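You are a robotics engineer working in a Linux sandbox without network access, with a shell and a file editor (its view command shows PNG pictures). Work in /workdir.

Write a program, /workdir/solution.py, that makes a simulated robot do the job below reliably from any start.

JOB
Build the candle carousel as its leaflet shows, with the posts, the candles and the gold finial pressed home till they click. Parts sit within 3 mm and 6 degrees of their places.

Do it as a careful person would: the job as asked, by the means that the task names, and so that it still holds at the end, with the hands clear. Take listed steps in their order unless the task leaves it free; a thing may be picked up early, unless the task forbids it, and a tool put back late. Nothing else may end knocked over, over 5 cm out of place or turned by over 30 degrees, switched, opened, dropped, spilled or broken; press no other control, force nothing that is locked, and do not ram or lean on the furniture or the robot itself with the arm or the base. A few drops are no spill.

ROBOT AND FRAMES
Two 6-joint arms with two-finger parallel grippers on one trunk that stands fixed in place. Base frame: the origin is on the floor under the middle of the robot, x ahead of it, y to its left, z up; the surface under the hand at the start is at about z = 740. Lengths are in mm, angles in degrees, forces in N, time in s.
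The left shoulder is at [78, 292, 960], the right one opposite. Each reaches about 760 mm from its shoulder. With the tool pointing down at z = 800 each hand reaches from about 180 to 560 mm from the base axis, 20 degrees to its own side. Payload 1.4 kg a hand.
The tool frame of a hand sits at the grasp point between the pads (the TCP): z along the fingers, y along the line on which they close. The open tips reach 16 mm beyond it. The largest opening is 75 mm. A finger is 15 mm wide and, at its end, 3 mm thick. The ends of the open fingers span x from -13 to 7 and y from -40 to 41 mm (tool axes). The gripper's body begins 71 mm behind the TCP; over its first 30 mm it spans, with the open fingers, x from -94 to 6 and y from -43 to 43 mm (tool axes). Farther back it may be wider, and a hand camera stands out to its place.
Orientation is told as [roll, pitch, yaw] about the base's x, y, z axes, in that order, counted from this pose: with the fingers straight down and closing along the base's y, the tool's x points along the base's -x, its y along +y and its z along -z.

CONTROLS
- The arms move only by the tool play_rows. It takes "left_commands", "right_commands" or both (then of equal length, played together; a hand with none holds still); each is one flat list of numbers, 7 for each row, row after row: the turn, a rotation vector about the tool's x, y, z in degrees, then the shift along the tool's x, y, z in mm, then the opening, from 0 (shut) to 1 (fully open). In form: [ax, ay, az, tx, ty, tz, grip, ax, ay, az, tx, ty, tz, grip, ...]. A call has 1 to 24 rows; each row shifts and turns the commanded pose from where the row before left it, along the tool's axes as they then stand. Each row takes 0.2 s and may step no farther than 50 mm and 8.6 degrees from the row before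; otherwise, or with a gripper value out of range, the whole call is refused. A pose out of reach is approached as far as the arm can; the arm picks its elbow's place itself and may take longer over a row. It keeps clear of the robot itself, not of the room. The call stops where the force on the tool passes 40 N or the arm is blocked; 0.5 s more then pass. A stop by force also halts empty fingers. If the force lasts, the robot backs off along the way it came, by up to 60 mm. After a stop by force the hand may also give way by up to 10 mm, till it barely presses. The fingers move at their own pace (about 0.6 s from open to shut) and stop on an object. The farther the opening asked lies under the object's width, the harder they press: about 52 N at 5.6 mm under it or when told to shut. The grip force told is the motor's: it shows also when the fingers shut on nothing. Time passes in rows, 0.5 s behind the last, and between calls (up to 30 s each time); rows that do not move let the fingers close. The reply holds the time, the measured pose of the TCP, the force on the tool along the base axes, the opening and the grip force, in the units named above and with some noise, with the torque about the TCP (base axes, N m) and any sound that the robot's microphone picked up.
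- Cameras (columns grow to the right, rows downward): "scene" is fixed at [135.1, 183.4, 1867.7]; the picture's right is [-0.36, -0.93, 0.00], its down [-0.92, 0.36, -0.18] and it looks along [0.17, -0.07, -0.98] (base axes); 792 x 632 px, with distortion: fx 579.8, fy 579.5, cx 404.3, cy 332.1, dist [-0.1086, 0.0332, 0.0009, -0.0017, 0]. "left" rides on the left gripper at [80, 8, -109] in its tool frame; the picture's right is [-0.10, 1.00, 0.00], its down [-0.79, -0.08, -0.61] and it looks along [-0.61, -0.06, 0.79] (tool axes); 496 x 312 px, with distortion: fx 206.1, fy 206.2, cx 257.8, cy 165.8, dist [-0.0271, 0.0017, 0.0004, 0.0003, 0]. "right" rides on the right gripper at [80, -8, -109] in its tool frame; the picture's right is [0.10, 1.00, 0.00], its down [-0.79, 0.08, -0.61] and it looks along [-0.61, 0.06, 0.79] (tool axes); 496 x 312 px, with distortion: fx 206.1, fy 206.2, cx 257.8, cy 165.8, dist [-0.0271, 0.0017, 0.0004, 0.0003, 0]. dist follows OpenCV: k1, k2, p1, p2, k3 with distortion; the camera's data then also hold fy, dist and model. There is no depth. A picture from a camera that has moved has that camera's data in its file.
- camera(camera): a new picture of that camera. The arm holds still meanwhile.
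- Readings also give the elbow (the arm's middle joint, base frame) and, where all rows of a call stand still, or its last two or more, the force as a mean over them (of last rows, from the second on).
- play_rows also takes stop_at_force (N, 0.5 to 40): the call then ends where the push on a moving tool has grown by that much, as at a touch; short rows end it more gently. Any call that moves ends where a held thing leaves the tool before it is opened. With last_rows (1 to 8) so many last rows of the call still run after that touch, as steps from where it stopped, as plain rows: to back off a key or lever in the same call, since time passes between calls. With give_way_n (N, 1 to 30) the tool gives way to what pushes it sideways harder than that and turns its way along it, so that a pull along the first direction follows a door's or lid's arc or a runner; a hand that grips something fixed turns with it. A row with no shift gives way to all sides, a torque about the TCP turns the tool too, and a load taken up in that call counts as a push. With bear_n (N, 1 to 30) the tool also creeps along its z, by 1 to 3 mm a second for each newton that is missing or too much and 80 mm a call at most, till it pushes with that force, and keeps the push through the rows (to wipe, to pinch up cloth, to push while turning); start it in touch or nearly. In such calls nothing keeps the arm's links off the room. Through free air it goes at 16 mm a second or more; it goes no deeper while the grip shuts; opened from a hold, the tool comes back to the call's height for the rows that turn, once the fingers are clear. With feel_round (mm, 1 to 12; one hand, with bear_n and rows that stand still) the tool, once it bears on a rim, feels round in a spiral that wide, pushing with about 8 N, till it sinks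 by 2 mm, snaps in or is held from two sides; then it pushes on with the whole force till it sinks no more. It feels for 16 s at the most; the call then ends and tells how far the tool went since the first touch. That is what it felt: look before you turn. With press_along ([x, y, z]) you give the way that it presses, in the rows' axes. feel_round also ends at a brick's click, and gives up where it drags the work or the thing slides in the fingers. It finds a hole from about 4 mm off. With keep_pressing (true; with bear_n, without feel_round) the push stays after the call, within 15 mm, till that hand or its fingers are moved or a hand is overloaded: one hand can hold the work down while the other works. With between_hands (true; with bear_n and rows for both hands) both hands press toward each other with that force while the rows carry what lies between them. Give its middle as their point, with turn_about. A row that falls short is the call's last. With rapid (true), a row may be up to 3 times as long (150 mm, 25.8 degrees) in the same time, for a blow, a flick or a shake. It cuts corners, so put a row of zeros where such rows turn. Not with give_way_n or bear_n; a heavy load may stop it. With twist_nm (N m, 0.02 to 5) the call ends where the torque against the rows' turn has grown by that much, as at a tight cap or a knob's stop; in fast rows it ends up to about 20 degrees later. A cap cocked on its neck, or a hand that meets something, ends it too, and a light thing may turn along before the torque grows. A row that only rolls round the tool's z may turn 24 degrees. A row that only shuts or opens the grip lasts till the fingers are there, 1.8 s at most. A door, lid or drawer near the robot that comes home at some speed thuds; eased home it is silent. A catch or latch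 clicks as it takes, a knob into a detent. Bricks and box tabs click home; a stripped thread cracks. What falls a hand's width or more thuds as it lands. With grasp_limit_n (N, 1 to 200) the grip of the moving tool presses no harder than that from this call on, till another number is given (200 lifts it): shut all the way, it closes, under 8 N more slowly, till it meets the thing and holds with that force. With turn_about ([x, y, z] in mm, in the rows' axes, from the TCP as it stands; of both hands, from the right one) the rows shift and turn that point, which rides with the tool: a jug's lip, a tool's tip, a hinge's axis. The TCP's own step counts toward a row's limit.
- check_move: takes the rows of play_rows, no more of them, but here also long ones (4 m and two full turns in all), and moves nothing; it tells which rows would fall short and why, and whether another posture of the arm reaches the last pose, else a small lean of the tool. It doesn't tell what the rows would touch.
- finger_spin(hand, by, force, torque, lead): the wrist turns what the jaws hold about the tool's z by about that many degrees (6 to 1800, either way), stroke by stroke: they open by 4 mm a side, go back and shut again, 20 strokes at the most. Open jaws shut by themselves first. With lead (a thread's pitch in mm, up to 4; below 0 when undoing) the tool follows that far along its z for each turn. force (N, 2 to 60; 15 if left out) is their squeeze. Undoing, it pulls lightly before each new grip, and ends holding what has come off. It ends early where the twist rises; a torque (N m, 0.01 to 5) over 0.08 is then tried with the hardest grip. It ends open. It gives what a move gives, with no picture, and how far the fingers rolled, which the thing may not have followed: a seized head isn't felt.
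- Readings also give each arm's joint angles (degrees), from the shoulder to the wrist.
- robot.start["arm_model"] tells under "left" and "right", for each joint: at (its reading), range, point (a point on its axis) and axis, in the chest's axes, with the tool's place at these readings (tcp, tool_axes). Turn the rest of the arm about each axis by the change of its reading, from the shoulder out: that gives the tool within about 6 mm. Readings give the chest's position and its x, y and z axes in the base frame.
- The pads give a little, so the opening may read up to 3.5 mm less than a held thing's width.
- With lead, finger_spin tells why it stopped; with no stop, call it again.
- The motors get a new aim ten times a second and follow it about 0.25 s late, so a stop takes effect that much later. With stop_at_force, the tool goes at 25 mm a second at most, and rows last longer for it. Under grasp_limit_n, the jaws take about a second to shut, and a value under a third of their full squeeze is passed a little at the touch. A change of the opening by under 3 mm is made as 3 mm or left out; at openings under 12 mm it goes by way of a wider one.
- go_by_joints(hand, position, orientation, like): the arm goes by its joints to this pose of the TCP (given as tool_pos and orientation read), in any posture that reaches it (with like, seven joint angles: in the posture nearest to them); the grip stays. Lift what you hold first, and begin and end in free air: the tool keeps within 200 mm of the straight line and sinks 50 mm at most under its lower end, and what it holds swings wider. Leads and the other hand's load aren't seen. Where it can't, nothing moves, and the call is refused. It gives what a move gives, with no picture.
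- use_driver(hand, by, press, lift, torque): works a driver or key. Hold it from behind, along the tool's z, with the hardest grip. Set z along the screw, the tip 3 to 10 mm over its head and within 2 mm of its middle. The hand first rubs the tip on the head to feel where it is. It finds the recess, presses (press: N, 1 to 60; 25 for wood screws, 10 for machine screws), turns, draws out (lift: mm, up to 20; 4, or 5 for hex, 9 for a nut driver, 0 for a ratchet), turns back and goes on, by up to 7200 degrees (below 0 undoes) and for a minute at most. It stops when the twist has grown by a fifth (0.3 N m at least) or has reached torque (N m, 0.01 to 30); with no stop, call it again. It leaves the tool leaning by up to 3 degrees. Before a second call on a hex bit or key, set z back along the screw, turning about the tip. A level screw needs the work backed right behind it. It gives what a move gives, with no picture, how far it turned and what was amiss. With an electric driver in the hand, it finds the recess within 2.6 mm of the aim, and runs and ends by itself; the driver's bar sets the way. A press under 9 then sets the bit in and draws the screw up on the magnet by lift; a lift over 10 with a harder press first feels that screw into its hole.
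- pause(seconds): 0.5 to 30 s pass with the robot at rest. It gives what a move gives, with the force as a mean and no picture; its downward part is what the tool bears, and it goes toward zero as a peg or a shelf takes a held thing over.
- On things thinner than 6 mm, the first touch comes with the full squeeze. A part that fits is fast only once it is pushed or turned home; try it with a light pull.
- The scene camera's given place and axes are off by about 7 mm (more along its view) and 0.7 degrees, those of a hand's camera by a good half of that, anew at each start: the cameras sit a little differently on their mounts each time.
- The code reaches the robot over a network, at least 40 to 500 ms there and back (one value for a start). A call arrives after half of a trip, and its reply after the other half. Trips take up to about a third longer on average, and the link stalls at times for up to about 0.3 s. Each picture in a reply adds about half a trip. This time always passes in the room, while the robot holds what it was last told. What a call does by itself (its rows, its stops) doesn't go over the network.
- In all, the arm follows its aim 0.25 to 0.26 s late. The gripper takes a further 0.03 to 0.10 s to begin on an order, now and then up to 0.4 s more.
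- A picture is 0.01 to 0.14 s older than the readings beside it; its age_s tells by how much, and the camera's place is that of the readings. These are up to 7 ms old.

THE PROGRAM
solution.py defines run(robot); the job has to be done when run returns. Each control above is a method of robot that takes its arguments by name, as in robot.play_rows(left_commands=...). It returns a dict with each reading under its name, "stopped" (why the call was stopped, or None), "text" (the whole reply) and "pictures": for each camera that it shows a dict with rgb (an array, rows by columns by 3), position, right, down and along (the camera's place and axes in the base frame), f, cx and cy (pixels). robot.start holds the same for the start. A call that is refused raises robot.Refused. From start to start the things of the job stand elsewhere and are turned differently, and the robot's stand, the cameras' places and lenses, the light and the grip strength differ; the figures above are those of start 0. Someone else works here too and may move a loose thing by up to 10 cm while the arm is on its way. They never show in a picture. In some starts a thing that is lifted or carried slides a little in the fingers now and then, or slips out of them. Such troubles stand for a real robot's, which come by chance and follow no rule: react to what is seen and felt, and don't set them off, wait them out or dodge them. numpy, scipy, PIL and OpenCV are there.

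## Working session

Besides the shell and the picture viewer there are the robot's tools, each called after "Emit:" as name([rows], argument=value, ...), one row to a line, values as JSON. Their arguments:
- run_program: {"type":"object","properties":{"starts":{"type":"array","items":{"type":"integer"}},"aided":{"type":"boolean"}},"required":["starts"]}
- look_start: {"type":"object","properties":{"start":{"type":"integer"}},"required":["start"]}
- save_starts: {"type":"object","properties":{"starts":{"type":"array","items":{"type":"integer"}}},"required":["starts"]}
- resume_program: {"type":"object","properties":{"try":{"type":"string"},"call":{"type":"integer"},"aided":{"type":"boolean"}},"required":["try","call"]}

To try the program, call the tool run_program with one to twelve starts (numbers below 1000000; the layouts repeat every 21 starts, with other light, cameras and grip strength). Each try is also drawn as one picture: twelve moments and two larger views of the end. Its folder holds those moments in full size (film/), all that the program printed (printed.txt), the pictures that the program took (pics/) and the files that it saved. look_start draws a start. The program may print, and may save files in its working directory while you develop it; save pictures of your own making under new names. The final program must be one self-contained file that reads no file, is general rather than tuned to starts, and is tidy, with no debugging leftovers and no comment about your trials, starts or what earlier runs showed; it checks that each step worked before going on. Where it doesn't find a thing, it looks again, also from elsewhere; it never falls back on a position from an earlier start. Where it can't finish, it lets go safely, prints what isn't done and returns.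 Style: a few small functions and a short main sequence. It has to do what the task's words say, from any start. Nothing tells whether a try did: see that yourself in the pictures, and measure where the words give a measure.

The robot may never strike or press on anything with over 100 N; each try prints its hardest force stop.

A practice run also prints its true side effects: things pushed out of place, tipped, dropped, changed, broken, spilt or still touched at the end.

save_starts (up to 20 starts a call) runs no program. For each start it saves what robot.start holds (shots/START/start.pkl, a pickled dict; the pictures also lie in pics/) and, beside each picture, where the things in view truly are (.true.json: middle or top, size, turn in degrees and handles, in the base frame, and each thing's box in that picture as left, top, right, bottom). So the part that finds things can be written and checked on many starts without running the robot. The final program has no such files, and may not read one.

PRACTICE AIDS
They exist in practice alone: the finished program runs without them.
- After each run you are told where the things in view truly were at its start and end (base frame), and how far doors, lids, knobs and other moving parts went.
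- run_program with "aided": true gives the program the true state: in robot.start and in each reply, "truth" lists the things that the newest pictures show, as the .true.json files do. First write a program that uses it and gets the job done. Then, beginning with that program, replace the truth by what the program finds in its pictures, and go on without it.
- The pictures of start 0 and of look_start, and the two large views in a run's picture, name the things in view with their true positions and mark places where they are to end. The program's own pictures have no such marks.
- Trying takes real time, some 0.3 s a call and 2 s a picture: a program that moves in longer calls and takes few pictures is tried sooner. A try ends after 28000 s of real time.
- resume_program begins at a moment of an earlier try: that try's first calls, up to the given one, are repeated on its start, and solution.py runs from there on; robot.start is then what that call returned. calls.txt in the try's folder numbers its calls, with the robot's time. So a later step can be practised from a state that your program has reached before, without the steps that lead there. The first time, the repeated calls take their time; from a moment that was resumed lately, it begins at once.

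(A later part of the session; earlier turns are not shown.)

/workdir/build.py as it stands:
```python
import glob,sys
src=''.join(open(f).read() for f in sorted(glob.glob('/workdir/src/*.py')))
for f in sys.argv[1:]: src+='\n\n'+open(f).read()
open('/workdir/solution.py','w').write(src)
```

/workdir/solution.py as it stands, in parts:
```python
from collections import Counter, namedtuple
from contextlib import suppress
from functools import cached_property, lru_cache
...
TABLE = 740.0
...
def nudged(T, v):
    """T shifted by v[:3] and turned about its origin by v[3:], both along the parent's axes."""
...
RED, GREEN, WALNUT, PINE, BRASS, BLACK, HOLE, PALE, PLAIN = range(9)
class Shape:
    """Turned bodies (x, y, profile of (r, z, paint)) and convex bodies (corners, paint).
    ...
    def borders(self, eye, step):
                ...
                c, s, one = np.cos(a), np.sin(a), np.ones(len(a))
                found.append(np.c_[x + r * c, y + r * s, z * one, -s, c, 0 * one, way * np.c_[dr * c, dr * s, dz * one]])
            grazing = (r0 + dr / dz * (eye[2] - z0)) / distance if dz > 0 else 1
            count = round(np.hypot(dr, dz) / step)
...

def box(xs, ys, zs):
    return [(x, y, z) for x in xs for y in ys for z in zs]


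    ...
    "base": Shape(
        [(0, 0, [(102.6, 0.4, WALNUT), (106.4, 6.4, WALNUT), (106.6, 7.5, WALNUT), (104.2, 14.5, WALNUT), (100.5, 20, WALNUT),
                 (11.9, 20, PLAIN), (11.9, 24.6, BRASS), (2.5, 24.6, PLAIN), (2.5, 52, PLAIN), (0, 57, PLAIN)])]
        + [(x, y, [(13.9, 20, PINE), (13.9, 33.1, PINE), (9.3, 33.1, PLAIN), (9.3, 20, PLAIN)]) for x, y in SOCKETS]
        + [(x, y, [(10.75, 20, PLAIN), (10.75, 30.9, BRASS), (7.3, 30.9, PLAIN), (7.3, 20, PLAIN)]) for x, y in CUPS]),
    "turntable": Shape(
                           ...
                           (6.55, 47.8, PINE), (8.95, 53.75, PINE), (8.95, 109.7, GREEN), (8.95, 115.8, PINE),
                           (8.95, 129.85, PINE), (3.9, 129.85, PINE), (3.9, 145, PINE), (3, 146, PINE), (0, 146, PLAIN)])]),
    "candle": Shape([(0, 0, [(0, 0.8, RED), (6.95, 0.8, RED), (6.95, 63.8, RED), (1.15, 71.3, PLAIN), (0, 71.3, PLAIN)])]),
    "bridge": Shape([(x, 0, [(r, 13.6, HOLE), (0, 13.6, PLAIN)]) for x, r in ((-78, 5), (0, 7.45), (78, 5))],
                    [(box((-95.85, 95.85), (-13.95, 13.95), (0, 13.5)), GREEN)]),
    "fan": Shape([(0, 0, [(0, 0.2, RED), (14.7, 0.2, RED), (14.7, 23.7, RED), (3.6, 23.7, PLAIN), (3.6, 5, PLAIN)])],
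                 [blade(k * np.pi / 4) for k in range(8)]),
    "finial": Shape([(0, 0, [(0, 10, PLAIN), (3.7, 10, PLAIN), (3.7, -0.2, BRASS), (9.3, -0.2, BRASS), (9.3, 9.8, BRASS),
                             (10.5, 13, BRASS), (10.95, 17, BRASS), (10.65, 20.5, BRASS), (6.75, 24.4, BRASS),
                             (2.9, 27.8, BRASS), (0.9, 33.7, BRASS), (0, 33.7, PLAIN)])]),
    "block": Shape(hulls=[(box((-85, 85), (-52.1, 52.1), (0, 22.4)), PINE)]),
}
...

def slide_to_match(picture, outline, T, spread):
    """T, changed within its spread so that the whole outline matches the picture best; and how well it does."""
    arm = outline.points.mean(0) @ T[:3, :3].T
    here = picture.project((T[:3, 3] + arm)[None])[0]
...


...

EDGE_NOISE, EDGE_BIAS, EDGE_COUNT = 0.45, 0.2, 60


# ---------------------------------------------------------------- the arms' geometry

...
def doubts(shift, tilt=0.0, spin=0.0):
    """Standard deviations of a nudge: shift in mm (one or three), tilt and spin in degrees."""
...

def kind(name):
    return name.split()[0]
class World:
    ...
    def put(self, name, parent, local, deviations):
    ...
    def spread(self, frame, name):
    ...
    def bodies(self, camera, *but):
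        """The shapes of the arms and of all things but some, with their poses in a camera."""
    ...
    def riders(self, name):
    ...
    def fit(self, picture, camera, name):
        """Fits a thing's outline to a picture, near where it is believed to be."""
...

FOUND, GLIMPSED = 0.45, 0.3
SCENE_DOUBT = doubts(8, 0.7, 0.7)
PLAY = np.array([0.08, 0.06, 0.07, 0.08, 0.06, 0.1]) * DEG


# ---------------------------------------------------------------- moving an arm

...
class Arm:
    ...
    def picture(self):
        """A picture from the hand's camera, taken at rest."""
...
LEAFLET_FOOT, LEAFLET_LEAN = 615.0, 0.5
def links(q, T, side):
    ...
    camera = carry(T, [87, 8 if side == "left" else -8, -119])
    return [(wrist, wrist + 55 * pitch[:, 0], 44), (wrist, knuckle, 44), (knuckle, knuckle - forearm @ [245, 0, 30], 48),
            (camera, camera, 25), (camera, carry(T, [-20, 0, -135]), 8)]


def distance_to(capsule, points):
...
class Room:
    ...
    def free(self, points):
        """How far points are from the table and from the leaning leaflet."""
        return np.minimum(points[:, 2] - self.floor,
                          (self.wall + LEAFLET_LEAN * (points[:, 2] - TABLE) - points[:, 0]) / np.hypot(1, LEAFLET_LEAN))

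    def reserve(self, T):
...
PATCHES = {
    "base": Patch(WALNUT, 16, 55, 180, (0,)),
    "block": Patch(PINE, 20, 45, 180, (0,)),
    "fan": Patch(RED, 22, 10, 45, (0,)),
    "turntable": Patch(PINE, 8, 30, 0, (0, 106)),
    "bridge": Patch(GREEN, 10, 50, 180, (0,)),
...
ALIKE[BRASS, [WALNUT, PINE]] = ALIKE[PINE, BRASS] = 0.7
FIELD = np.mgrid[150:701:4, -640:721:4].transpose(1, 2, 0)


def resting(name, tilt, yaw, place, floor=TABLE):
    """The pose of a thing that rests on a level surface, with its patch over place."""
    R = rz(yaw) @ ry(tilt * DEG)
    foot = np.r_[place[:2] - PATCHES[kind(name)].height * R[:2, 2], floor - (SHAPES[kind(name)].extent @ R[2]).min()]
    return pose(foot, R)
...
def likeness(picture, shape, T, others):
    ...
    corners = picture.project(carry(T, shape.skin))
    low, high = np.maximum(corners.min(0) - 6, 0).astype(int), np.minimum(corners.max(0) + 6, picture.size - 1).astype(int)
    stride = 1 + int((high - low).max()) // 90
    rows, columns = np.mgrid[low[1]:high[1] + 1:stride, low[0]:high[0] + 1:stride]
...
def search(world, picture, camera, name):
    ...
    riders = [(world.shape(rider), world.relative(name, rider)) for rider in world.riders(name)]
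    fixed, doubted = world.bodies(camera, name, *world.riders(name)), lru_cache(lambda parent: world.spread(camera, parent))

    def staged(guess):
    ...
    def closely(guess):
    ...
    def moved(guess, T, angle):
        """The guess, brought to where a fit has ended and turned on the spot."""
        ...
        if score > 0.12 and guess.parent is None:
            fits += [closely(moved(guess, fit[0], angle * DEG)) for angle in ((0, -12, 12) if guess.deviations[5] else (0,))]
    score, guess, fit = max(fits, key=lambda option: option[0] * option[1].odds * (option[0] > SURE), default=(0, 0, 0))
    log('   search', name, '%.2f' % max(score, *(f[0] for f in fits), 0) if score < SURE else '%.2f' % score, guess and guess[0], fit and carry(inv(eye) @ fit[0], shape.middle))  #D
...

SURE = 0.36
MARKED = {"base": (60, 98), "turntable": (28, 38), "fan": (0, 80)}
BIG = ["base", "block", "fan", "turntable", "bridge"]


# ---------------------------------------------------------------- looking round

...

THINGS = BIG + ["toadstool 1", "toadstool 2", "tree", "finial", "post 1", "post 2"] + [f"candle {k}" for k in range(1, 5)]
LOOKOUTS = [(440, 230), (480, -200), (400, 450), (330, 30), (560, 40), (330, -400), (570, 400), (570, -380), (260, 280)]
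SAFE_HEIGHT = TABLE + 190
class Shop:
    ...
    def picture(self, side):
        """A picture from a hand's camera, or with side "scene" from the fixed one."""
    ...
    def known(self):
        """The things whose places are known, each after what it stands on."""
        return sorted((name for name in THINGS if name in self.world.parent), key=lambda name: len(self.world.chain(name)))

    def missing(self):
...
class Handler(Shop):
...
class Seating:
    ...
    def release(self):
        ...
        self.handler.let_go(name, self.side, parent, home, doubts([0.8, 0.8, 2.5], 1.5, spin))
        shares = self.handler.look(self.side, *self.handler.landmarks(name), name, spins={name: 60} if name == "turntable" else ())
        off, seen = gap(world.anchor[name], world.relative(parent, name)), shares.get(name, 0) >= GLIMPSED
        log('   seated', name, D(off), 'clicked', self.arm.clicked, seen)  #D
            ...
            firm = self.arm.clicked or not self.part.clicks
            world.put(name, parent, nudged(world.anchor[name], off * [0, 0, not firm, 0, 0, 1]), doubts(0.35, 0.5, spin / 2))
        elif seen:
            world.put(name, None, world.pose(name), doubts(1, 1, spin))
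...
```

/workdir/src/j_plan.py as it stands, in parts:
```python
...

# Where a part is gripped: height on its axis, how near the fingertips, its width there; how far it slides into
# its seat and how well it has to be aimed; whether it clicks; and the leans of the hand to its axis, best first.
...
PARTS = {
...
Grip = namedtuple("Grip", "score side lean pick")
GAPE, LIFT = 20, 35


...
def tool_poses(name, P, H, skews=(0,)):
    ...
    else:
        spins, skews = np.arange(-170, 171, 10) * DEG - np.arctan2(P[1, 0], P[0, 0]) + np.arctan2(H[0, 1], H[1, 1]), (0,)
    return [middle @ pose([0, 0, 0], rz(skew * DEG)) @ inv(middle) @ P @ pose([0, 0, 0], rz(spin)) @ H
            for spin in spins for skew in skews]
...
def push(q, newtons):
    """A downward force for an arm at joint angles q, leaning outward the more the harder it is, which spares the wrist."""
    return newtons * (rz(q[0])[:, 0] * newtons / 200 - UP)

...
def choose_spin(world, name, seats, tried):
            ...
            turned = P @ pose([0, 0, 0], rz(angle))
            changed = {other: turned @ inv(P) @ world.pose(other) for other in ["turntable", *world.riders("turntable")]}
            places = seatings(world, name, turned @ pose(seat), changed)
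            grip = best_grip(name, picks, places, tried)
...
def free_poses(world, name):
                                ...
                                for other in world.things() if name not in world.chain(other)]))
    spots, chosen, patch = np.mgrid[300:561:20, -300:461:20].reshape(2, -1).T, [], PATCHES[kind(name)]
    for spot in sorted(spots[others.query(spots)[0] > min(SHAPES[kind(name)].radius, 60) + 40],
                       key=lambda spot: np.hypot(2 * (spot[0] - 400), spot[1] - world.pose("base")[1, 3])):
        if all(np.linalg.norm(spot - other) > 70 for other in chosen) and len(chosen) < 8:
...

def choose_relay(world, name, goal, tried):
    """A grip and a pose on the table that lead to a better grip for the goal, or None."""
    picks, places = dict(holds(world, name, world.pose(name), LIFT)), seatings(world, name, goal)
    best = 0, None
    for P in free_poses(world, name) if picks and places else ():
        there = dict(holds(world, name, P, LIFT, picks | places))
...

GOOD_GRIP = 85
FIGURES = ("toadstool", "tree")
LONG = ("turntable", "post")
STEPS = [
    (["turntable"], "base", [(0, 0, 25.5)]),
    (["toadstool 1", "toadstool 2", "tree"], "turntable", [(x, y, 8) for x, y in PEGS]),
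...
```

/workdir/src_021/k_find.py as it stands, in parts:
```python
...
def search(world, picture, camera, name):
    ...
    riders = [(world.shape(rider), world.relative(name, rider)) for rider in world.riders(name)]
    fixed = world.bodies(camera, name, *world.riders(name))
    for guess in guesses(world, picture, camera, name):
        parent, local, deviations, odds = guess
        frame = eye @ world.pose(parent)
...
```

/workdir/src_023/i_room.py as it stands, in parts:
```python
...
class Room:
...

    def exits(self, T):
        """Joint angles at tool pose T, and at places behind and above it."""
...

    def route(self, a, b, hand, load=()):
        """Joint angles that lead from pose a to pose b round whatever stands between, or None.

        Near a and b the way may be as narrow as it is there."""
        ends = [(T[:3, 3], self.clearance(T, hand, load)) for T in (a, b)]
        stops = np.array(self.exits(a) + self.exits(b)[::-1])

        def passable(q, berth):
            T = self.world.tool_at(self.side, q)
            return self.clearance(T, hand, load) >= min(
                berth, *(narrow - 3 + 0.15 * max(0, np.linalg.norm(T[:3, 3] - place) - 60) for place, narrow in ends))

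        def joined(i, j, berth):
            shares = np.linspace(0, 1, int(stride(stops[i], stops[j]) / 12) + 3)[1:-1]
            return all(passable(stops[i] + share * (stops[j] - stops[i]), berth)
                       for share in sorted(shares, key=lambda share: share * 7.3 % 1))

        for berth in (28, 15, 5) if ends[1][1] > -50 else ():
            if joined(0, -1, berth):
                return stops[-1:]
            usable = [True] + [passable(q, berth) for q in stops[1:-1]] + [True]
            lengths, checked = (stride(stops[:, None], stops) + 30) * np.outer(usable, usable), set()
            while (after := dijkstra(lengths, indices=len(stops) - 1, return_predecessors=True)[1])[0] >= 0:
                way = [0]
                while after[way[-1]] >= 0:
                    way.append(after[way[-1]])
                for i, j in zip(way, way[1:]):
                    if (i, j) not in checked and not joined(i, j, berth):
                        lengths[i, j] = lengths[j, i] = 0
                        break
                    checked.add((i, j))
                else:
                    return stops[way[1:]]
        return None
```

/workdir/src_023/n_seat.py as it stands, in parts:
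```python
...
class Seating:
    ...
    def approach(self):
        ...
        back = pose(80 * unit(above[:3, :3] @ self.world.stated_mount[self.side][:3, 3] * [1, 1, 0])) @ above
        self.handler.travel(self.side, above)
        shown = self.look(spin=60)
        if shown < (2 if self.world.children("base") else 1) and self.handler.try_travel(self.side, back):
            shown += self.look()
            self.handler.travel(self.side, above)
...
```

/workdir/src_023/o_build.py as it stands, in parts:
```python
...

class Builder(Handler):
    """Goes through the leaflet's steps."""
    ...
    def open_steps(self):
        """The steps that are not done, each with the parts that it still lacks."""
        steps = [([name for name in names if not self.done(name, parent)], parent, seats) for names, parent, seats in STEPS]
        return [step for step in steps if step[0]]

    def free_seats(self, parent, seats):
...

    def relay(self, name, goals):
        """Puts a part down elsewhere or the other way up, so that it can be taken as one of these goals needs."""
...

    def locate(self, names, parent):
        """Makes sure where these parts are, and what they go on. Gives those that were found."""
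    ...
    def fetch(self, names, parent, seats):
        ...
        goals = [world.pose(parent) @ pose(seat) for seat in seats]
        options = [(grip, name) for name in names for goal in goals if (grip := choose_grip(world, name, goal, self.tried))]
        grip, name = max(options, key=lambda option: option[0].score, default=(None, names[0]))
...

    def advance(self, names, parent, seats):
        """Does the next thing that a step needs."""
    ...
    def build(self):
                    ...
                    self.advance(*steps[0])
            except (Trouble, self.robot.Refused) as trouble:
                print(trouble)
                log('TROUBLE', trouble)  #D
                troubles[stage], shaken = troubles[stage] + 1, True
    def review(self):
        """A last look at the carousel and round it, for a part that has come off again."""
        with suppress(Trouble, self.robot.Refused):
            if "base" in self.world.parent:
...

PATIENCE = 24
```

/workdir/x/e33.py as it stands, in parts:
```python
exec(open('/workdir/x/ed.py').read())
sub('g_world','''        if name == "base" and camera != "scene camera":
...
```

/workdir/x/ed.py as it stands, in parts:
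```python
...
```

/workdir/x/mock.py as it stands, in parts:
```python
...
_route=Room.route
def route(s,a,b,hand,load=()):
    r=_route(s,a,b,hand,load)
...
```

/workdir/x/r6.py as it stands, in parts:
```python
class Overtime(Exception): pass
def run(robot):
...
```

```bash
cd /workdir && cat > x/t13.py <<'E'
exec(open('/workdir/x/t8.py').read().split("if __name__=='__main__':\n    W=")[0])
np.set_printoptions(precision=0,suppress=True,linewidth=170)
W=world_at('023_start31',130,31);W2=world_at('023_start31',131,31);side='left'
a,b=W.pose(side),W2.pose(side);name='finial'
load=carry(W.relative(side,name),W.shape(name).skin[::3]);room=Room(W,side,max(a[0,3],b[0,3])+35);hand=hand_shape(side,20)
way=room.route(a,b,hand,load);qs=[W.joints[side],*way];print(*[q/DEG for q in qs],sep='\n')
for p,q in zip(qs,qs[1:]):
    print('--')
    for s in eased(stride(p,q),36):
        x=p+s*(q-p);T=W.tool_at(side,x);print(x/DEG,T[:3,3],'cam',carry(T,[87,8,-119]),'clear %.0f'%room.clearance(T,hand,load),'caps',np.array([distance_to(c,room.points).min() for c in links(x,T,side)]))
E
python3 x/t13.py
```

```text
[ -15.   65.  -44.  -21.    3. -106.]
[ -15.   64.  -50.  -16.    3. -106.]
[-30.  -2.   8. -89.   1.   8.]
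[ -31.   11.   43. -137.    1.    8.]
--
[ -15.   65.  -47.  -19.    3. -106.] [576. 214. 812.] cam [620. 285. 934.] clear -1 caps [ 43.  43.  98. 157.  76.]
[ -15.   64.  -49.  -17.    3. -106.] [579. 213. 825.] cam [621. 284. 947.] clear -0 caps [ 54.  54. 108. 160.  83.]
[ -15.   64.  -50.  -16.    3. -106.] [580. 213. 831.] cam [622. 284. 953.] clear 0 caps [ 58.  58. 113. 162.  87.]
[ -15.   64.  -50.  -16.    3. -106.] [581. 212. 833.] cam [622. 284. 955.] clear 0 caps [ 59.  59. 115. 162.  88.]
--
[ -16.   62.  -48.  -19.    3. -101.] [584. 206. 846.] cam [614. 283. 968.] clear -2 caps [ 64.  64. 123. 162.  93.]
[-17.  59. -46. -22.   3. -97.] [587. 200. 858.] cam [605. 281. 980.] clear 6 caps [ 70.  70. 131. 161.  99.]
[-17.  56. -44. -25.   3. -92.] [589. 194. 871.] cam [596. 280. 991.] clear 7 caps [ 78.  78. 140. 160. 105.]
[-18.  54. -41. -27.   3. -88.] [590. 187. 884.] cam [ 586.  277. 1001.] clear 10 caps [ 86.  86. 149. 160. 110.]
[-18.  51. -39. -30.   3. -84.] [591. 180. 897.] cam [ 576.  274. 1010.] clear 20 caps [ 95.  95. 159. 160. 115.]
[-19.  49. -37. -33.   3. -79.] [591. 174. 911.] cam [ 566.  271. 1018.] clear 29 caps [104. 104. 168. 159. 121.]
[-19.  46. -35. -36.   2. -75.] [591. 167. 924.] cam [ 555.  267. 1026.] clear 30 caps [114. 114. 178. 159. 128.]
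[-20.  44. -32. -39.   2. -71.] [590. 160. 937.] cam [ 544.  263. 1032.] clear 30 caps [124. 124. 188. 158. 136.]
[-21.  41. -30. -42.   2. -66.] [588. 152. 950.] cam [ 534.  258. 1037.] clear 30 caps [134. 134. 197. 157. 144.]
[-21.  39. -28. -44.   2. -62.] [586. 145. 963.] cam [ 523.  253. 1042.] clear 30 caps [145. 145. 205. 156. 152.]
[-22.  36. -26. -47.   2. -58.] [583. 138. 976.] cam [ 512.  247. 1046.] clear 30 caps [156. 156. 213. 154. 158.]
[-22.  34. -23. -50.   2. -53.] [580. 131. 990.] cam [ 502.  240. 1050.] clear 30 caps [164. 164. 221. 153. 163.]
[-23.  31. -21. -53.   2. -49.] [ 577.  123. 1003.] cam [ 491.  233. 1053.] clear 30 caps [173. 173. 230. 151. 166.]
[-23.  29. -19. -56.   2. -45.] [ 572.  116. 1017.] cam [ 481.  225. 1057.] clear 30 caps [182. 182. 238. 151. 167.]
[-24.  26. -17. -58.   2. -40.] [ 568.  109. 1030.] cam [ 471.  217. 1059.] clear 30 caps [192. 192. 246. 150. 167.]
[-25.  24. -14. -61.   2. -36.] [ 562.  102. 1044.] cam [ 462.  208. 1062.] clear 30 caps [201. 201. 254. 146. 163.]
[-25.  21. -12. -64.   1. -32.] [ 557.   95. 1057.] cam [ 452.  199. 1065.] clear 30 caps [211. 211. 262. 143. 160.]
[-26.  19. -10. -67.   1. -27.] [ 550.   88. 1071.] cam [ 443.  189. 1068.] clear 30 caps [221. 221. 270. 141. 158.]
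[-26.  16.  -8. -70.   1. -23.] [ 543.   82. 1085.] cam [ 433.  180. 1072.] clear 30 caps [231. 231. 278. 140. 157.]
[-27.  14.  -6. -72.   1. -18.] [ 536.   76. 1099.] cam [ 424.  169. 1076.] clear 30 caps [241. 241. 286. 141. 158.]
[-27.  11.  -3. -75.   1. -14.] [ 528.   70. 1113.] cam [ 415.  159. 1080.] clear 30 caps [251. 251. 294. 143. 160.]
[-28.   8.  -1. -78.   1. -10.] [ 519.   64. 1127.] cam [ 405.  148. 1085.] clear 30 caps [260. 260. 301. 147. 164.]
[-29.   6.   1. -81.   1.  -5.] [ 510.   59. 1141.] cam [ 396.  138. 1090.] clear 30 caps [269. 269. 308. 153. 170.]
[-29.   3.   3. -84.   1.  -1.] [ 500.   54. 1155.] cam [ 386.  127. 1096.] clear 30 caps [278. 278. 313. 160. 177.]
[-30.   1.   6. -86.   1.   3.] [ 489.   49. 1170.] cam [ 376.  117. 1103.] clear 30 caps [286. 286. 314. 167. 184.]
[-30.  -1.   7. -88.   1.   6.] [ 482.   47. 1178.] cam [ 370.  111. 1107.] clear 30 caps [291. 291. 314. 171. 188.]
[-30.  -1.   8. -89.   1.   7.] [ 479.   46. 1182.] cam [ 367.  108. 1109.] clear 30 caps [294. 294. 314. 174. 191.]
[-30.  -2.   8. -89.   1.   8.] [ 478.   46. 1184.] cam [ 366.  107. 1110.] clear 30 caps [294. 294. 314. 174. 191.]
--
[-30.  -0.  11. -94.   1.   8.] [ 485.   42. 1163.] cam [ 372.  103. 1089.] clear 30 caps [272. 272. 305. 152. 169.]
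[-30.   1.  15. -99.   1.   8.] [ 490.   39. 1142.] cam [ 377.  100. 1068.] clear 30 caps [250. 250. 283. 130. 147.]
[ -30.    2.   18. -104.    1.    8.] [ 493.   37. 1121.] cam [ 381.   98. 1047.] clear 30 caps [229. 229. 263. 109. 126.]
[ -30.    3.   22. -108.    1.    8.] [ 495.   36. 1100.] cam [ 383.   97. 1026.] clear 30 caps [208. 208. 244.  89. 106.]
[ -31.    5.   25. -113.    1.    8.] [ 496.   35. 1079.] cam [ 384.   97. 1005.] clear 30 caps [189. 189. 226.  70.  87.]
[ -31.    6.   29. -118.    1.    8.] [ 495.   36. 1058.] cam [383.  97. 985.] clear 30 caps [170. 170. 210.  54.  71.]
[ -31.    7.   32. -123.    1.    8.] [ 493.   37. 1039.] cam [381.  99. 965.] clear 30 caps [153. 153. 196.  41.  58.]
[ -31.    9.   36. -127.    1.    8.] [ 489.   39. 1019.] cam [377. 101. 946.] clear 30 caps [138. 138. 185.  35.  52.]
[ -31.   10.   39. -132.    1.    8.] [ 484.   42. 1001.] cam [372. 103. 927.] clear 30 caps [125. 125. 176.  35.  52.]
[ -31.   11.   42. -135.    1.    8.] [481.  44. 990.] cam [368. 105. 917.] clear 27 caps [119. 119. 172.  38.  55.]
[ -31.   11.   43. -137.    1.    8.] [479.  45. 985.] cam [366. 107. 912.] clear 22 caps [116. 116. 168.  41.  58.]
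[ -31.   11.   43. -137.    1.    8.] [478.  46. 984.] cam [366. 107. 910.] clear 20 caps [115. 115. 166.  42.  59.]
```

```bash
cd /workdir && cat >> x/t13.py <<'E'
print('=====')
def parts(T,hand):
    out={}
    for n in W.things():
        if n=='finial':continue
        near=carry(inv(T)@W.pose(n),W.shape(n).skin);d=[(near@p[:,:3].T+p[:,3]).max(1).min() for p,_ in hand.hulls]
        if min(d)<30: out[n]=(round(min(d)),int(np.argmin(d)))
    return out,round(room.free(carry(T,hand.extent)).min())
for i in (128,129,130):
    X=world_at('023_start31',i,31);print(i,X.pose(side)[:3,3],parts(X.pose(side),X.hands[side]))
for p,q in zip(qs[:2],qs[1:]):
    for s in eased(stride(p,q),36)[:8]:
        T=W.tool_at(side,p+s*(q-p));print(T[:3,3],parts(T,hand))
E
python3 x/t13.py | sed -n '/=====/,$p'
```

```text
=====Traceback (most recent call last):
  File "/workdir/x/t13.py", line 20, in <module>
    X=world_at('023_start31',i,31);print(i,X.pose(side)[:3,3],parts(X.pose(side),X.hands[side]))
  File "<string>", line 3, in world_at
TypeError: 'numpy.ndarray' object is not callable
```

```bash
cd /workdir && sed -i 's/^load=carry/_load=load;cargo=carry/; s/hand,load)/hand,cargo)/g' x/t13.py && python3 x/t13.py | sed -n '/=====/,$p'
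```

```text
=====
128 [613. 203. 841.] ({'bridge': (8, 3), 'post 1': (21, 3)}, 8)
129 [572. 217. 759.] ({'bridge': (20, 10), 'post 1': (14, 9), 'candle 1': (19, 7)}, 4)
130 [570. 216. 792.] ({'fan': (24, 9), 'bridge': (0, 9), 'post 1': (11, 9), 'candle 1': (24, 7)}, 23)
[576. 214. 812.] ({'fan': (25, 9), 'bridge': (-1, 9), 'post 1': (12, 3)}, 48)
[579. 213. 825.] ({'fan': (26, 8), 'bridge': (0, 9), 'post 1': (13, 3)}, 51)
[580. 213. 831.] ({'fan': (26, 3), 'bridge': (0, 9), 'post 1': (13, 3)}, 52)
[581. 212. 833.] ({'fan': (26, 3), 'bridge': (0, 8), 'post 1': (13, 3)}, 53)
[584. 206. 846.] ({'fan': (21, 3), 'bridge': (-2, 3), 'post 1': (11, 3)}, 55)
[587. 200. 858.] ({'fan': (15, 3), 'bridge': (7, 3), 'post 1': (6, 3)}, 58)
[589. 194. 871.] ({'fan': (7, 3), 'bridge': (17, 3), 'post 1': (14, 3)}, 62)
[590. 187. 884.] ({'fan': (10, 3), 'bridge': (26, 3), 'post 1': (24, 3)}, 66)
[591. 180. 897.] ({'fan': (20, 3)}, 72)
[591. 174. 911.] ({'fan': (29, 3)}, 77)
[591. 167. 924.] ({}, 84)
[590. 160. 937.] ({}, 91)
```

```bash
cd /workdir && cat > x/t14.py <<'E'
exec(open('/workdir/x/t8.py').read().split("if __name__=='__main__':\n    W=")[0])
import re,collections
S=collections.defaultdict(list)
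W=World(start(0))
for r in sorted(glob.glob('/workdir/runs/02[23]_*')):
    txt=open(r+'/log.txt').read()
    for m in re.finditer(r'^(turntable|toadstool|tree|post|candle|bridge|fan|finial)[ \d]*? (\d+) (left|right) (-?\d+) t',txt,re.M): S[m[1]].append(int(m[2]))
    L=pickle.load(open(r+'/log.pkl','rb'));out=[]
    for i,e in enumerate(L):
        if e['side']=='scene': continue
        Wv,A,rest=pickle.loads(e['before']);vars(W).update(Wv);side=e['side'];T=W.pose(side);hand=hand_shape(side,round(A[side]['width']))
        for n in W.things():
            if side in W.chain(n) or np.linalg.norm(carry(W.pose(n),PARTS[kind(n)].height*UP if n!='block' else UP)-T[:3,3])<22: continue
            near=carry(inv(T)@W.pose(n),W.shape(n).skin);d=[(near@p[:,:3].T+p[:,3]).max(1).min() for p,_ in hand.hulls]
            c=min(distance_to(c,carry(W.pose(n),W.shape(n).skin)).min() for c in links(W.joints[side],T,side))
            if min(*d,c)<4: out.append(f"{i}:{n}:{min(*d,c):.0f}:h{np.argmin(d+[c])}")
    print(r[-11:],*out)
for k,v in S.items(): print(k,len(v),sorted(v)[:12],np.median(v))
E
python3 x/t14.py
```

```text
022_start11
022_start13
022_start14
022_start15 84:post 2:2:h9
022_start17
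/022_start2
022_start21
022_start22 77:post 1:2:h9
022_start24
022_start26
022_start29
/022_start9
023_start18
023_start19
023_start25
023_start27
023_start28
023_start31 130:bridge:-0:h9
023_start33
023_start37
023_start41
023_start43 85:turntable:3:h9
023_start50
023_start78
turntable 25 [104, 106, 109, 109, 109, 109, 109, 109, 109, 110, 110, 110] 110.0
toadstool 49 [54, 95, 96, 97, 98, 100, 101, 103, 103, 104, 104, 105] 110.0
tree 27 [63, 66, 77, 88, 98, 98, 100, 102, 103, 103, 104, 104] 104.0
post 48 [102, 103, 104, 104, 104, 104, 104, 104, 104, 104, 104, 104] 107.0
candle 97 [85, 88, 92, 92, 92, 93, 93, 94, 94, 94, 94, 94] 109.0
bridge 28 [83, 86, 86, 87, 88, 89, 93, 95, 96, 96, 96, 96] 98.0
fan 26 [87, 88, 89, 89, 89, 89, 89, 89, 89, 89, 90, 90] 90.0
finial 24 [56, 57, 78, 83, 98, 99, 100, 100, 101, 102, 102, 103] 103.0
```

```bash
cd /workdir
python3 - <<'E'
exec(open('/workdir/x/ed.py').read())
between('i_room','    def exits(self, T):','    def route(','''    def exits(self, T, hand, load):
        """Joint angles at tool pose T, and at places behind, beside and above it."""
        beside = max((pose([*step, 0]) @ T for step in around(8, 25)), key=lambda X: self.clearance(X, hand, load))
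        feet = [T, T @ pose([0, 0, -40]), T @ pose([0, 0, -90]), beside]
        places = [T] + [self.within_reach(lifted(X, up)) for X, up in product(feet, (0, 35, 75, 130, 200))][1:]
        bearing = self.reserve(T)[0][0]
        aloft = [pose(rz(bearing) @ [out, 0, up], facing(bearing, 25 * DEG))
                 for out, up in product((300, 380, 460), (20, 90))]
        return [self.reserve(X)[0] for X in places] + [inverse(X) for X in aloft]

''')
between('i_room','    def route(',None,'''    def route(self, a, b, hand, load=()):
        """Joint angles that lead from pose a to pose b round whatever stands between, or None.

        Near a and b the way may be as narrow as it is there, but one that soon widens is preferred."""
        ends = [(T[:3, 3], self.clearance(T, hand, load)) for T in (a, b)]
        stops = np.array(self.exits(a, hand, load) + self.exits(b, hand, load)[::-1])

        def passable(q, berth, widening):
            T = self.world.tool_at(self.side, q)
            for place, narrow in ends:
                way = np.linalg.norm(T[:3, 3] - place)
                berth = min(berth, max(narrow - 3 + 0.15 * max(0, way - 60), min(narrow - 3 + widening * way, 6)))
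            return self.clearance(T, hand, load) >= berth

        def joined(i, j, demand):
            shares = np.linspace(0, 1, int(stride(stops[i], stops[j]) / 12) + 3)[1:-1]
            return all(passable(stops[i] + share * (stops[j] - stops[i]), *demand)
                       for share in sorted(shares, key=lambda share: share * 7.3 % 1))

        for demand in ((28, 0.25), (15, 0.25), (28, 0), (15, 0), (5, 0)) if ends[1][1] > -50 else ():
            if joined(0, -1, demand):
                return stops[-1:]
            usable = [True] + [passable(q, *demand) for q in stops[1:-1]] + [True]
            lengths, checked = (stride(stops[:, None], stops) + 30) * np.outer(usable, usable), set()
            while (after := dijkstra(lengths, indices=len(stops) - 1, return_predecessors=True)[1])[0] >= 0:
                way = [0]
                while after[way[-1]] >= 0:
                    way.append(after[way[-1]])
                for i, j in zip(way, way[1:]):
                    if (i, j) not in checked and not joined(i, j, demand):
                        lengths[i, j] = lengths[j, i] = 0
                        break
                    checked.add((i, j))
                else:
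                    return stops[way[1:]]
        return None
''')
sub('j_plan','''def choose_relay(world, name, goal, tried):
    """A grip and a pose on the table that lead to a better grip for the goal, or None."""
    picks, places = dict(holds(world, name, world.pose(name), LIFT)), seatings(world, name, goal)
    best = 0, None
''','''def choose_relay(world, name, goal, tried, least):
    """A grip and a pose on the table that lead to the goal by grips with at least some score, or None."""
    picks, places = dict(holds(world, name, world.pose(name), LIFT)), seatings(world, name, goal)
    best = least, None
''')
between('o_build','    def relay(self, name, goals):','    def locate(','''    def relay(self, name, goals, least):
        """Puts a part down elsewhere or the other way up, if it can then be taken well. Tells whether it did."""
        for goal in goals:
            if way := choose_relay(self.world, name, goal, self.tried, least):
                log('relay', way[0][:3], way[1][:3, 3], way[1][:3, 2])  #D
                self.take(name, way[0])
                self.set_down(name, [way[1], *free_poses(self.world, name)])
                return True
        return False

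''')
between('o_build','        options = [(grip, name) for name in names','    def advance(','''        grips = [(choose_grip(world, name, goal, self.tried), name) for name, goal in product(names, goals)]
        grip, name = max(grips, key=lambda option: option[0].score if option[0] else -np.inf)
        log(name, grip and '%.0f %s %d' % grip[:3], 't', max(a.reply['t'] for a in self.arms.values()))  #D
        score = grip.score if grip else -GAIN
        may_spin = kind(name) in FIGURES and self.spins < 2 and score <= GOOD_GRIP
        angle = choose_spin(world, name, seats, self.tried) if may_spin else 0
        self.spins = self.spins + 1 if angle else 0
        if angle:
            self.spin_turntable(angle)
        elif score + GAIN >= GOOD_GRIP or not self.relay(name, goals, score + GAIN):
            if not grip:
                raise Trouble(f"no hand can take the {name} to its seat")
            self.take(name, grip)

''')
sub('j_plan','GOOD_GRIP = 85\n','GOOD_GRIP, GAIN = 85, 15\n')
sub('n_seat','''        self.handler.travel(self.side, above)
        shown = self.look(spin=60)''','''        self.handler.travel(self.side, above)
        with suppress(self.arm.robot.Refused):
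            self.arm.take_stand()
        shown = self.look(spin=60)''')
E
sed -i 's/way=room.route/way=room.route/' x/t13.py; python3 x/t13.py | sed -n '1,5p;/=====/,$p'; cat x/mock.py | head -70
```

```text
[ -15.   65.  -44.  -21.    3. -106.]
[ -13.   62.  -54.  -20.    3. -108.]
[ -31.    6.   39. -128.    1.    8.]
[ -31.   11.   43. -137.    1.    8.]
--
=====
128 [613. 203. 841.] ({'bridge': (8, 3), 'post 1': (21, 3)}, 8)
129 [572. 217. 759.] ({'bridge': (20, 10), 'post 1': (14, 9), 'candle 1': (19, 7)}, 4)
130 [570. 216. 792.] ({'fan': (24, 9), 'bridge': (0, 9), 'post 1': (11, 9), 'candle 1': (24, 7)}, 23)
[589. 220. 818.] ({'bridge': (10, 9), 'post 1': (23, 3)}, 38)
[607. 225. 847.] ({'bridge': (22, 3)}, 35)
[616. 228. 864.] ({'bridge': (30, 3)}, 34)
[621. 230. 873.] ({}, 34)
[622. 230. 876.] ({}, 34)
[624. 225. 880.] ({'bridge': (29, 3)}, 34)
[626. 218. 884.] ({'bridge': (21, 3)}, 34)
[627. 212. 888.] ({'bridge': (27, 9)}, 35)
[628. 206. 892.] ({'fan': (28, 9), 'bridge': (29, 9)}, 36)
[628. 200. 896.] ({'fan': (23, 9)}, 38)
[627. 193. 900.] ({'fan': (26, 9)}, 40)
[627. 187. 904.] ({'fan': (27, 3)}, 43)
[625. 180. 908.] ({'fan': (23, 3)}, 46)
# kinematic dry run of the whole logic with an ideal arm and an oracle for vision
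exec(open('/workdir/x/q2.py').read().split("if __name__")[0])
from scipy.spatial.transform import Rotation as Rot
class Mock:
    class Refused(Exception): pass
    def __init__(s,st):
        s.start=st;s.T={x:tool_reading(st,x) for x in SIDES};s.o={x:75. for x in SIDES};s.t=0;s.last=None;s.shop=None
    def rep(s,text=''):
        r=dict(t=round(s.t,1),stopped=None,text=text)
        for x in SIDES:
            r[x+'_tool_pos']=s.T[x][:3,3]+SHOULDERS[x];r[x+'_orientation']=Rot.from_matrix(s.T[x][:3,:3]@DOWNWARD).as_euler('xyz')/DEG;r[x+'_opening']=s.o[x];r[x+'_contact_force']=0;r[x+'_grip_force']=0
        return r
    def go_by_joints(s,**k): return s.rep()
    def play_rows(s,**k):
        for x in SIDES:
            for r in np.reshape(k.get(x+'_commands',[]),(-1,7)):
                s.T[x]=s.T[x]@pose(r[3:6],turn(r[:3]*DEG));s.t+=.2
                s.o[x]=r[6]*75 if r[6] else s.shop.wanted
        s.t+=.6;return s.rep()
LINES=[]
def log(*w): LINES.append(' '.join(map(str,w)))
FRICTION=FRICTION*1e-6;BACKLASH=BACKLASH*0
def freeze(*a): pass
def snap(*a,**k): pass
def _press(s): s.arm.clicked=True
Seating.press=_press
class B(Builder):
    def look(s,side,*n,**k): return dict.fromkeys(n,1)
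    def find_hold(s,n,**k): pass
    def lose(s,n): pass
    def survey(s,side): pass
    def picture(s,side): pass
    def inspect(s,name): s.view(carry(s.world.pose(name),s.world.shape(name).middle),200)
    def reach_for(s,name,*a): s.wanted=PARTS[kind(name)].width-1;super().reach_for(name,*a)
_route=Room.route
def route(s,a,b,hand,load=()):
    r=_route(s,a,b,hand,load)
    if r is None and sys._getframe(1).f_code.co_name=='travel': log('no route',sys._getframe(2).f_code.co_name,*['%s c%.0f r%.0f q%s'%(T[:3,3].round(),s.clearance(T,hand,load),s.reserve(T)[1],(s.reserve(T)[0]/DEG).round()) for T in (a,b)])
    return r
Room.route=route
def dry(s):
    m=Mock(start(s));b=B(m);m.shop=b;W=world_of(s)
    if 'block' not in W.parent:
        W.put('block',None,pose([520,-140,740],rz(-1.5)),doubts(1))
        for n,p in zip(('post 1','post 2','candle 1','candle 2','candle 3','candle 4'),((0,30),(60,30),(-60,-30),(0,-30),(60,-30),(-60,30))): W.put(n,'block',pose([*p,5]),doubts(.5,.5))
    for n in W.things(): b.world.put(n,W.parent[n],W.anchor[n],doubts(.3))
    for a in b.arms.values(): a.learn_lag=lambda:0
    LINES.clear();t0=time.time()
    try: b.build();b.review();b.clear_hands()
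    except Exception as e:
        import traceback;LINES.append('TROUBLE '+(repr(e) if isinstance(e,RuntimeError) else traceback.format_exc()[-420:]))
    print(s,'%.0fs cpu %.0fs sim'%(time.time()-t0,m.t),'OPEN' if b.open_steps() else 'ok','|'.join(l.strip().split(' t ')[0].replace('toadstool','toad').replace('left','l').replace('right','r') for l in LINES if l.startswith(('TROUBLE','relay','move base','  spin','finial','no ','the ')) or 'v' in sys.argv and not l.startswith('   ')),flush=True)
if __name__=='__main__':
    for s in sys.argv[1:]:
        if s!='v': dry(int(s))
```

```bash
cd /workdir && python3 - <<'E'
exec(open('/workdir/x/ed.py').read())
sub('a_geom','from collections import Counter, namedtuple\n','''"""Builds the candle carousel in the order of its leaflet.

Every part has a shape model whose outline is fitted to the pictures. One filter keeps the poses of the parts, of the
cameras and of the arms. A part is taken, lined up over its seat with the hand's camera, lowered in and, where it has
to click, pressed till the click is heard. After a mishap the robot looks round and goes on from what it sees.
"""
from collections import Counter, namedtuple
''')
sub('b_shape','''                found.append(np.c_[x + r * c, y + r * s, z * one, -s, c, 0 * one, way * np.c_[dr * c, dr * s, dz * one]])
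''','''                inward = way * np.c_[dr * c, dr * s, dz * one]
                found.append(np.c_[x + r * c, y + r * s, z * one, -s, c, 0 * one, inward])
''')
# parts: constants first, long lines wrapped
sub('c_parts','''

def box(xs, ys, zs):''','''

# ---------------------------------------------------------------- the parts and the gripper

def box(xs, ys, zs):''')
sub('c_parts','''        [(0, 0, [(102.6, 0.4, WALNUT), (106.4, 6.4, WALNUT), (106.6, 7.5, WALNUT), (104.2, 14.5, WALNUT), (100.5, 20, WALNUT),
                 (11.9, 20, PLAIN), (11.9, 24.6, BRASS), (2.5, 24.6, PLAIN), (2.5, 52, PLAIN), (0, 57, PLAIN)])]
''','''        [(0, 0, [(102.6, 0.4, WALNUT), (106.4, 6.4, WALNUT), (106.6, 7.5, WALNUT), (104.2, 14.5, WALNUT),
                 (100.5, 20, WALNUT), (11.9, 20, PLAIN), (11.9, 24.6, BRASS), (2.5, 24.6, PLAIN), (2.5, 52, PLAIN),
                 (0, 57, PLAIN)])]
''')
sub('c_parts','''(3.9, 145, PINE), (3, 146, PINE), (0, 146, PLAIN)])]),
    "candle": Shape([(0, 0, [(0, 0.8, RED), (6.95, 0.8, RED), (6.95, 63.8, RED), (1.15, 71.3, PLAIN), (0, 71.3, PLAIN)])]),
''','''(3.9, 145, PINE), (3, 146, PINE),
                           (0, 146, PLAIN)])]),
    "candle": Shape([(0, 0, [(0, 0.8, RED), (6.95, 0.8, RED), (6.95, 63.8, RED), (1.15, 71.3, PLAIN),
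                             (0, 71.3, PLAIN)])]),
''')
sub('c_parts','''    "finial": Shape([(0, 0, [(0, 10, PLAIN), (3.7, 10, PLAIN), (3.7, -0.2, BRASS), (9.3, -0.2, BRASS), (9.3, 9.8, BRASS),
                             (10.5, 13, BRASS), (10.95, 17, BRASS), (10.65, 20.5, BRASS), (6.75, 24.4, BRASS),
                             (2.9, 27.8, BRASS), (0.9, 33.7, BRASS), (0, 33.7, PLAIN)])]),
''','''    "finial": Shape([(0, 0, [(0, 10, PLAIN), (3.7, 10, PLAIN), (3.7, -0.2, BRASS), (9.3, -0.2, BRASS),
                             (9.3, 9.8, BRASS), (10.5, 13, BRASS), (10.95, 17, BRASS), (10.65, 20.5, BRASS),
                             (6.75, 24.4, BRASS), (2.9, 27.8, BRASS), (0.9, 33.7, BRASS), (0, 33.7, PLAIN)])]),
''')
sub('e_fit','''

EDGE_NOISE, EDGE_BIAS, EDGE_COUNT = 0.45, 0.2, 60
''','')
sub('e_fit','''

def slide_to_match(''','''

# ---------------------------------------------------------------- fitting a shape to a picture

# An edge's scatter and the bias of a whole outline, in pixels; and how many edge points count as independent.
EDGE_NOISE, EDGE_BIAS, EDGE_COUNT = 0.45, 0.2, 60


def slide_to_match(''')
sub('g_world','''

FOUND, GLIMPSED = 0.45, 0.3
SCENE_DOUBT = doubts(8, 0.7, 0.7)
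PLAY = np.array([0.08, 0.06, 0.07, 0.08, 0.06, 0.1]) * DEG
''','')
sub('g_world','''def kind(name):''','''# The shares of its outline at which a thing counts as found, and as glimpsed.
FOUND, GLIMPSED = 0.45, 0.3
SCENE_DOUBT = doubts(8, 0.7, 0.7)
PLAY = np.array([0.08, 0.06, 0.07, 0.08, 0.06, 0.1]) * DEG


def kind(name):''')
sub('i_room','''    return [(wrist, wrist + 55 * pitch[:, 0], 44), (wrist, knuckle, 44), (knuckle, knuckle - forearm @ [245, 0, 30], 48),
            (camera, camera, 25), (camera, carry(T, [-20, 0, -135]), 8)]
''','''    return [(wrist, wrist + 55 * pitch[:, 0], 44), (wrist, knuckle, 44),
            (knuckle, knuckle - forearm @ [245, 0, 30], 48),
            (camera, camera, 25), (camera, carry(T, [-20, 0, -135]), 8)]
''')
sub('i_room','''        return np.minimum(points[:, 2] - self.floor,
                          (self.wall + LEAFLET_LEAN * (points[:, 2] - TABLE) - points[:, 0]) / np.hypot(1, LEAFLET_LEAN))
''','''        ahead = self.wall + LEAFLET_LEAN * (points[:, 2] - TABLE) - points[:, 0]
        return np.minimum(points[:, 2] - self.floor, ahead / np.hypot(1, LEAFLET_LEAN))
''')
# plan
s=open('src/j_plan.py').read();i=s.index('\n\nGOOD_GRIP, GAIN');tail=s[i:];open('src/j_plan.py','w').write(s[:i])
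steps=tail[tail.index('STEPS = ['):]
sub('j_plan','''# Where a part is gripped:''','''# The leaflet: the parts of each step, what they go on, and their seats on that.
'''+steps+'''FIGURES = ("toadstool", "tree")
LONG = ("turntable", "post")

# Where a part is gripped:''')
sub('j_plan','''GAPE, LIFT = 20, 35
''','''# How much wider than a part the fingers open, and how far it is lifted at least.
GAPE, LIFT = 20, 35
# The score of a good grip, and how much better another one has to be to make up for putting the part down once more.
GOOD_GRIP, GAIN = 85, 15
''')
sub('j_plan','''        spins, skews = np.arange(-170, 171, 10) * DEG - np.arctan2(P[1, 0], P[0, 0]) + np.arctan2(H[0, 1], H[1, 1]), (0,)
''','''        spins = np.arange(-170, 171, 10) * DEG - np.arctan2(P[1, 0], P[0, 0]) + np.arctan2(H[0, 1], H[1, 1])
        skews = (0,)
''')
sub('j_plan','''    """A downward force for an arm at joint angles q, leaning outward the more the harder it is, which spares the wrist."""
''','''    """A downward force for an arm at joint angles q; the harder, the more it leans outward to spare the wrist."""
''')
sub('j_plan','''            changed = {other: turned @ inv(P) @ world.pose(other) for other in ["turntable", *world.riders("turntable")]}
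''','''            changed = {other: turned @ world.relative("turntable", other)
                       for other in ["turntable", *world.riders("turntable")]}
''')
sub('j_plan','''    spots, chosen, patch = np.mgrid[300:561:20, -300:461:20].reshape(2, -1).T, [], PATCHES[kind(name)]
''','''    spots, chosen, patch = np.mgrid[300:561:20, -300:461:20].reshape(2, -1).T, [], PATCHES[kind(name)]
    middle = world.pose("base")[1, 3] if "base" in world.parent else 0
''')
sub('j_plan','''spot[1] - world.pose("base")[1, 3])):''','''spot[1] - middle)):''')
# find
sub('k_find','''

SURE = 0.36
MARKED = {"base": (60, 98), "turntable": (28, 38), "fan": (0, 80)}
BIG = ["base", "block", "fan", "turntable", "bridge"]
''','')
sub('k_find','''FIELD = np.mgrid[150:701:4, -640:721:4].transpose(1, 2, 0)
''','''FIELD = np.mgrid[150:701:4, -640:721:4].transpose(1, 2, 0)
BIG = ["base", "block", "fan", "turntable", "bridge"]
# The radii between which a round thing shows how it is turned.
MARKED = {"base": (60, 98), "turntable": (28, 38), "fan": (0, 80)}
# The score at which a search has found a thing.
SURE = 0.36
''')
sub('k_find','''    low, high = np.maximum(corners.min(0) - 6, 0).astype(int), np.minimum(corners.max(0) + 6, picture.size - 1).astype(int)
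''','''    low = np.maximum(corners.min(0) - 6, 0).astype(int)
    high = np.minimum(corners.max(0) + 6, picture.size - 1).astype(int)
''')
sub('k_find','''    fixed, doubted = world.bodies(camera, name, *world.riders(name)), lru_cache(lambda parent: world.spread(camera, parent))
''','''    fixed = world.bodies(camera, name, *world.riders(name))
    doubted = lru_cache(lambda parent: world.spread(camera, parent))
''')
sub('k_find','''            fits += [closely(moved(guess, fit[0], angle * DEG)) for angle in ((0, -12, 12) if guess.deviations[5] else (0,))]
''','''            angles = (0, -12, 12) if guess.deviations[5] else (0,)
            fits += [closely(moved(guess, fit[0], angle * DEG)) for angle in angles]
''')
sub('l_shop','''LOOKOUTS = [(440, 230), (480, -200), (400, 450), (330, 30), (560, 40), (330, -400), (570, 400), (570, -380), (260, 280)]''','''# Places on the table at which a hand's camera is pointed in turn, to cover all that the arms can reach.
LOOKOUTS = [(440, 230), (480, -200), (400, 450), (330, 30), (560, 40), (330, -400), (570, 400), (570, -380), (260, 280)]''')
sub('l_shop','''THINGS = BIG + ["toadstool 1", "toadstool 2", "tree", "finial", "post 1", "post 2"] + [f"candle {k}" for k in range(1, 5)]
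''','''THINGS = BIG + ["toadstool 1", "toadstool 2", "tree", "finial", "post 1", "post 2",
                "candle 1", "candle 2", "candle 3", "candle 4"]
''')
sub('l_shop','''        return sorted((name for name in THINGS if name in self.world.parent), key=lambda name: len(self.world.chain(name)))
''','''        names = [name for name in THINGS if name in self.world.parent]
        return sorted(names, key=lambda name: len(self.world.chain(name)))
''')
sub('n_seat','''        shares = self.handler.look(self.side, *self.handler.landmarks(name), name, spins={name: 60} if name == "turntable" else ())
''','''        spins = {name: 60} if name == "turntable" else ()
        shares = self.handler.look(self.side, *self.handler.landmarks(name), name, spins=spins)
''')
sub('n_seat','''            world.put(name, parent, nudged(world.anchor[name], off * [0, 0, not firm, 0, 0, 1]), doubts(0.35, 0.5, spin / 2))
''','''            home = nudged(world.anchor[name], off * [0, 0, not firm, 0, 0, 1])
            world.put(name, parent, home, doubts(0.35, 0.5, spin / 2))
''')
sub('o_build','''        steps = [([name for name in names if not self.done(name, parent)], parent, seats) for names, parent, seats in STEPS]
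''','''        steps = [([name for name in names if not self.done(name, parent)], parent, seats)
                 for names, parent, seats in STEPS]
''')
sub('o_build','''

PATIENCE = 24
''','')
sub('o_build','''class Builder(Handler):''','''# How many actions one part may take.
PATIENCE = 24


class Builder(Handler):''')
sub('o_build','except (Trouble, self.robot.Refused) as trouble:','except Exception as trouble:')
sub('o_build',"log('TROUBLE', trouble)  #D","log('TROUBLE', trouble, '' if isinstance(trouble, (Trouble, self.robot.Refused)) else __import__('traceback').format_exc())  #D")
s=open('src/o_build.py').read().replace('suppress(Trouble, self.robot.Refused)','suppress(Exception)');open('src/o_build.py','w').write(s)
E
sed -i 's/class Overtime(Exception)/class Overtime(BaseException)/' x/r6.py
cat > x/main.py <<'E'
def run(robot):
    builder = Builder(robot)
    builder.build()
    builder.review()
    builder.build()
    builder.clear_hands()
    left = [name for names, _, _ in builder.open_steps() for name in names]
    print(f"Not done: {', '.join(left)}." if left else "The carousel is built.")
E
cat > final.py <<'E'
import glob,ast
src=''.join(open(f).read() for f in sorted(glob.glob('/workdir/src/*.py')))+'\n\n'+open('/workdir/x/main.py').read()
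lines=src.split('\n');out=[]
for l in lines:
    if l.endswith('#D'): continue
    if l=='' and len(out)>1 and out[-1]=='' and out[-2]=='': continue
    out.append(l)
src='\n'.join(out)
import re
src=re.sub(r'\n\n\n(    (def|@) )',r'\n\n\1',src)
ast.parse(src);open('/workdir/solution.py','w').write(src)
print(len(out),'lines; long:',[i+1 for i,l in enumerate(src.split('\n')) if len(l)>120])
E
python3 final.py
cat > x/lint.py <<'E'
import ast,builtins,collections
src=open('/workdir/solution.py').read();tree=ast.parse(src)
loads=collections.Counter(n.id for n in ast.walk(tree) if isinstance(n,ast.Name) and isinstance(n.ctx,ast.Load))
attrs=collections.Counter(n.attr for n in ast.walk(tree) if isinstance(n,ast.Attribute) and isinstance(n.ctx,ast.Load))
top=set()
for n in tree.body:
    if isinstance(n,(ast.FunctionDef,ast.ClassDef)): top.add(n.name)
    elif isinstance(n,(ast.Import,ast.ImportFrom)): top|={a.asname or a.name for a in n.names}
    else: top|={m.id for m in ast.walk(n) if isinstance(m,ast.Name) and isinstance(m.ctx,ast.Store)}
print('unused top',[t for t in top if not loads[t]])
for c in tree.body:
    if isinstance(c,ast.ClassDef): print(c.name,'unused methods',[f.name for f in c.body if isinstance(f,ast.FunctionDef) and not attrs[f.name] and f.name!='__init__']) if any(isinstance(f,ast.FunctionDef) and not attrs[f.name] and f.name!='__init__' for f in c.body) else 0
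print('attrs never read',{n.attr for n in ast.walk(tree) if isinstance(n,ast.Attribute) and isinstance(n.ctx,ast.Store) and not attrs[n.attr]})
fs=[f for n in tree.body for f in ([n] if isinstance(n,ast.FunctionDef) else n.body if isinstance(n,ast.ClassDef) else []) if isinstance(f,ast.FunctionDef)]
for f in fs:
    st={m.id for m in ast.walk(f) if isinstance(m,ast.Name) and isinstance(m.ctx,ast.Store)}|{a.arg for a in ast.walk(f) if isinstance(a,ast.arg)}|{m.name for m in ast.walk(f) if isinstance(m,(ast.FunctionDef,ast.ExceptHandler)) and m is not f and m.name}
    ld={m.id for m in ast.walk(f) if isinstance(m,ast.Name) and isinstance(m.ctx,ast.Load)}
    un=st-ld-{'_','self'};ud=ld-st-top-set(dir(builtins))
    if un or ud: print(f.name,'unused',un,'undefined',ud)
print(len(fs),'functions; longest',sorted(((f.end_lineno-f.lineno+1,f.name) for f in fs),reverse=True)[:8])
E
python3 x/lint.py
```

```text
2203 lines; long: []
unused top []
attrs never read set()
insert unused {'score'} undefined set()
195 functions; longest [(47, 'search'), (36, 'route'), (36, 'fit_outline'), (30, 'borders'), (27, 'cast'), (25, '__init__'), (24, 'spin_turntable'), (24, '__init__')]
```

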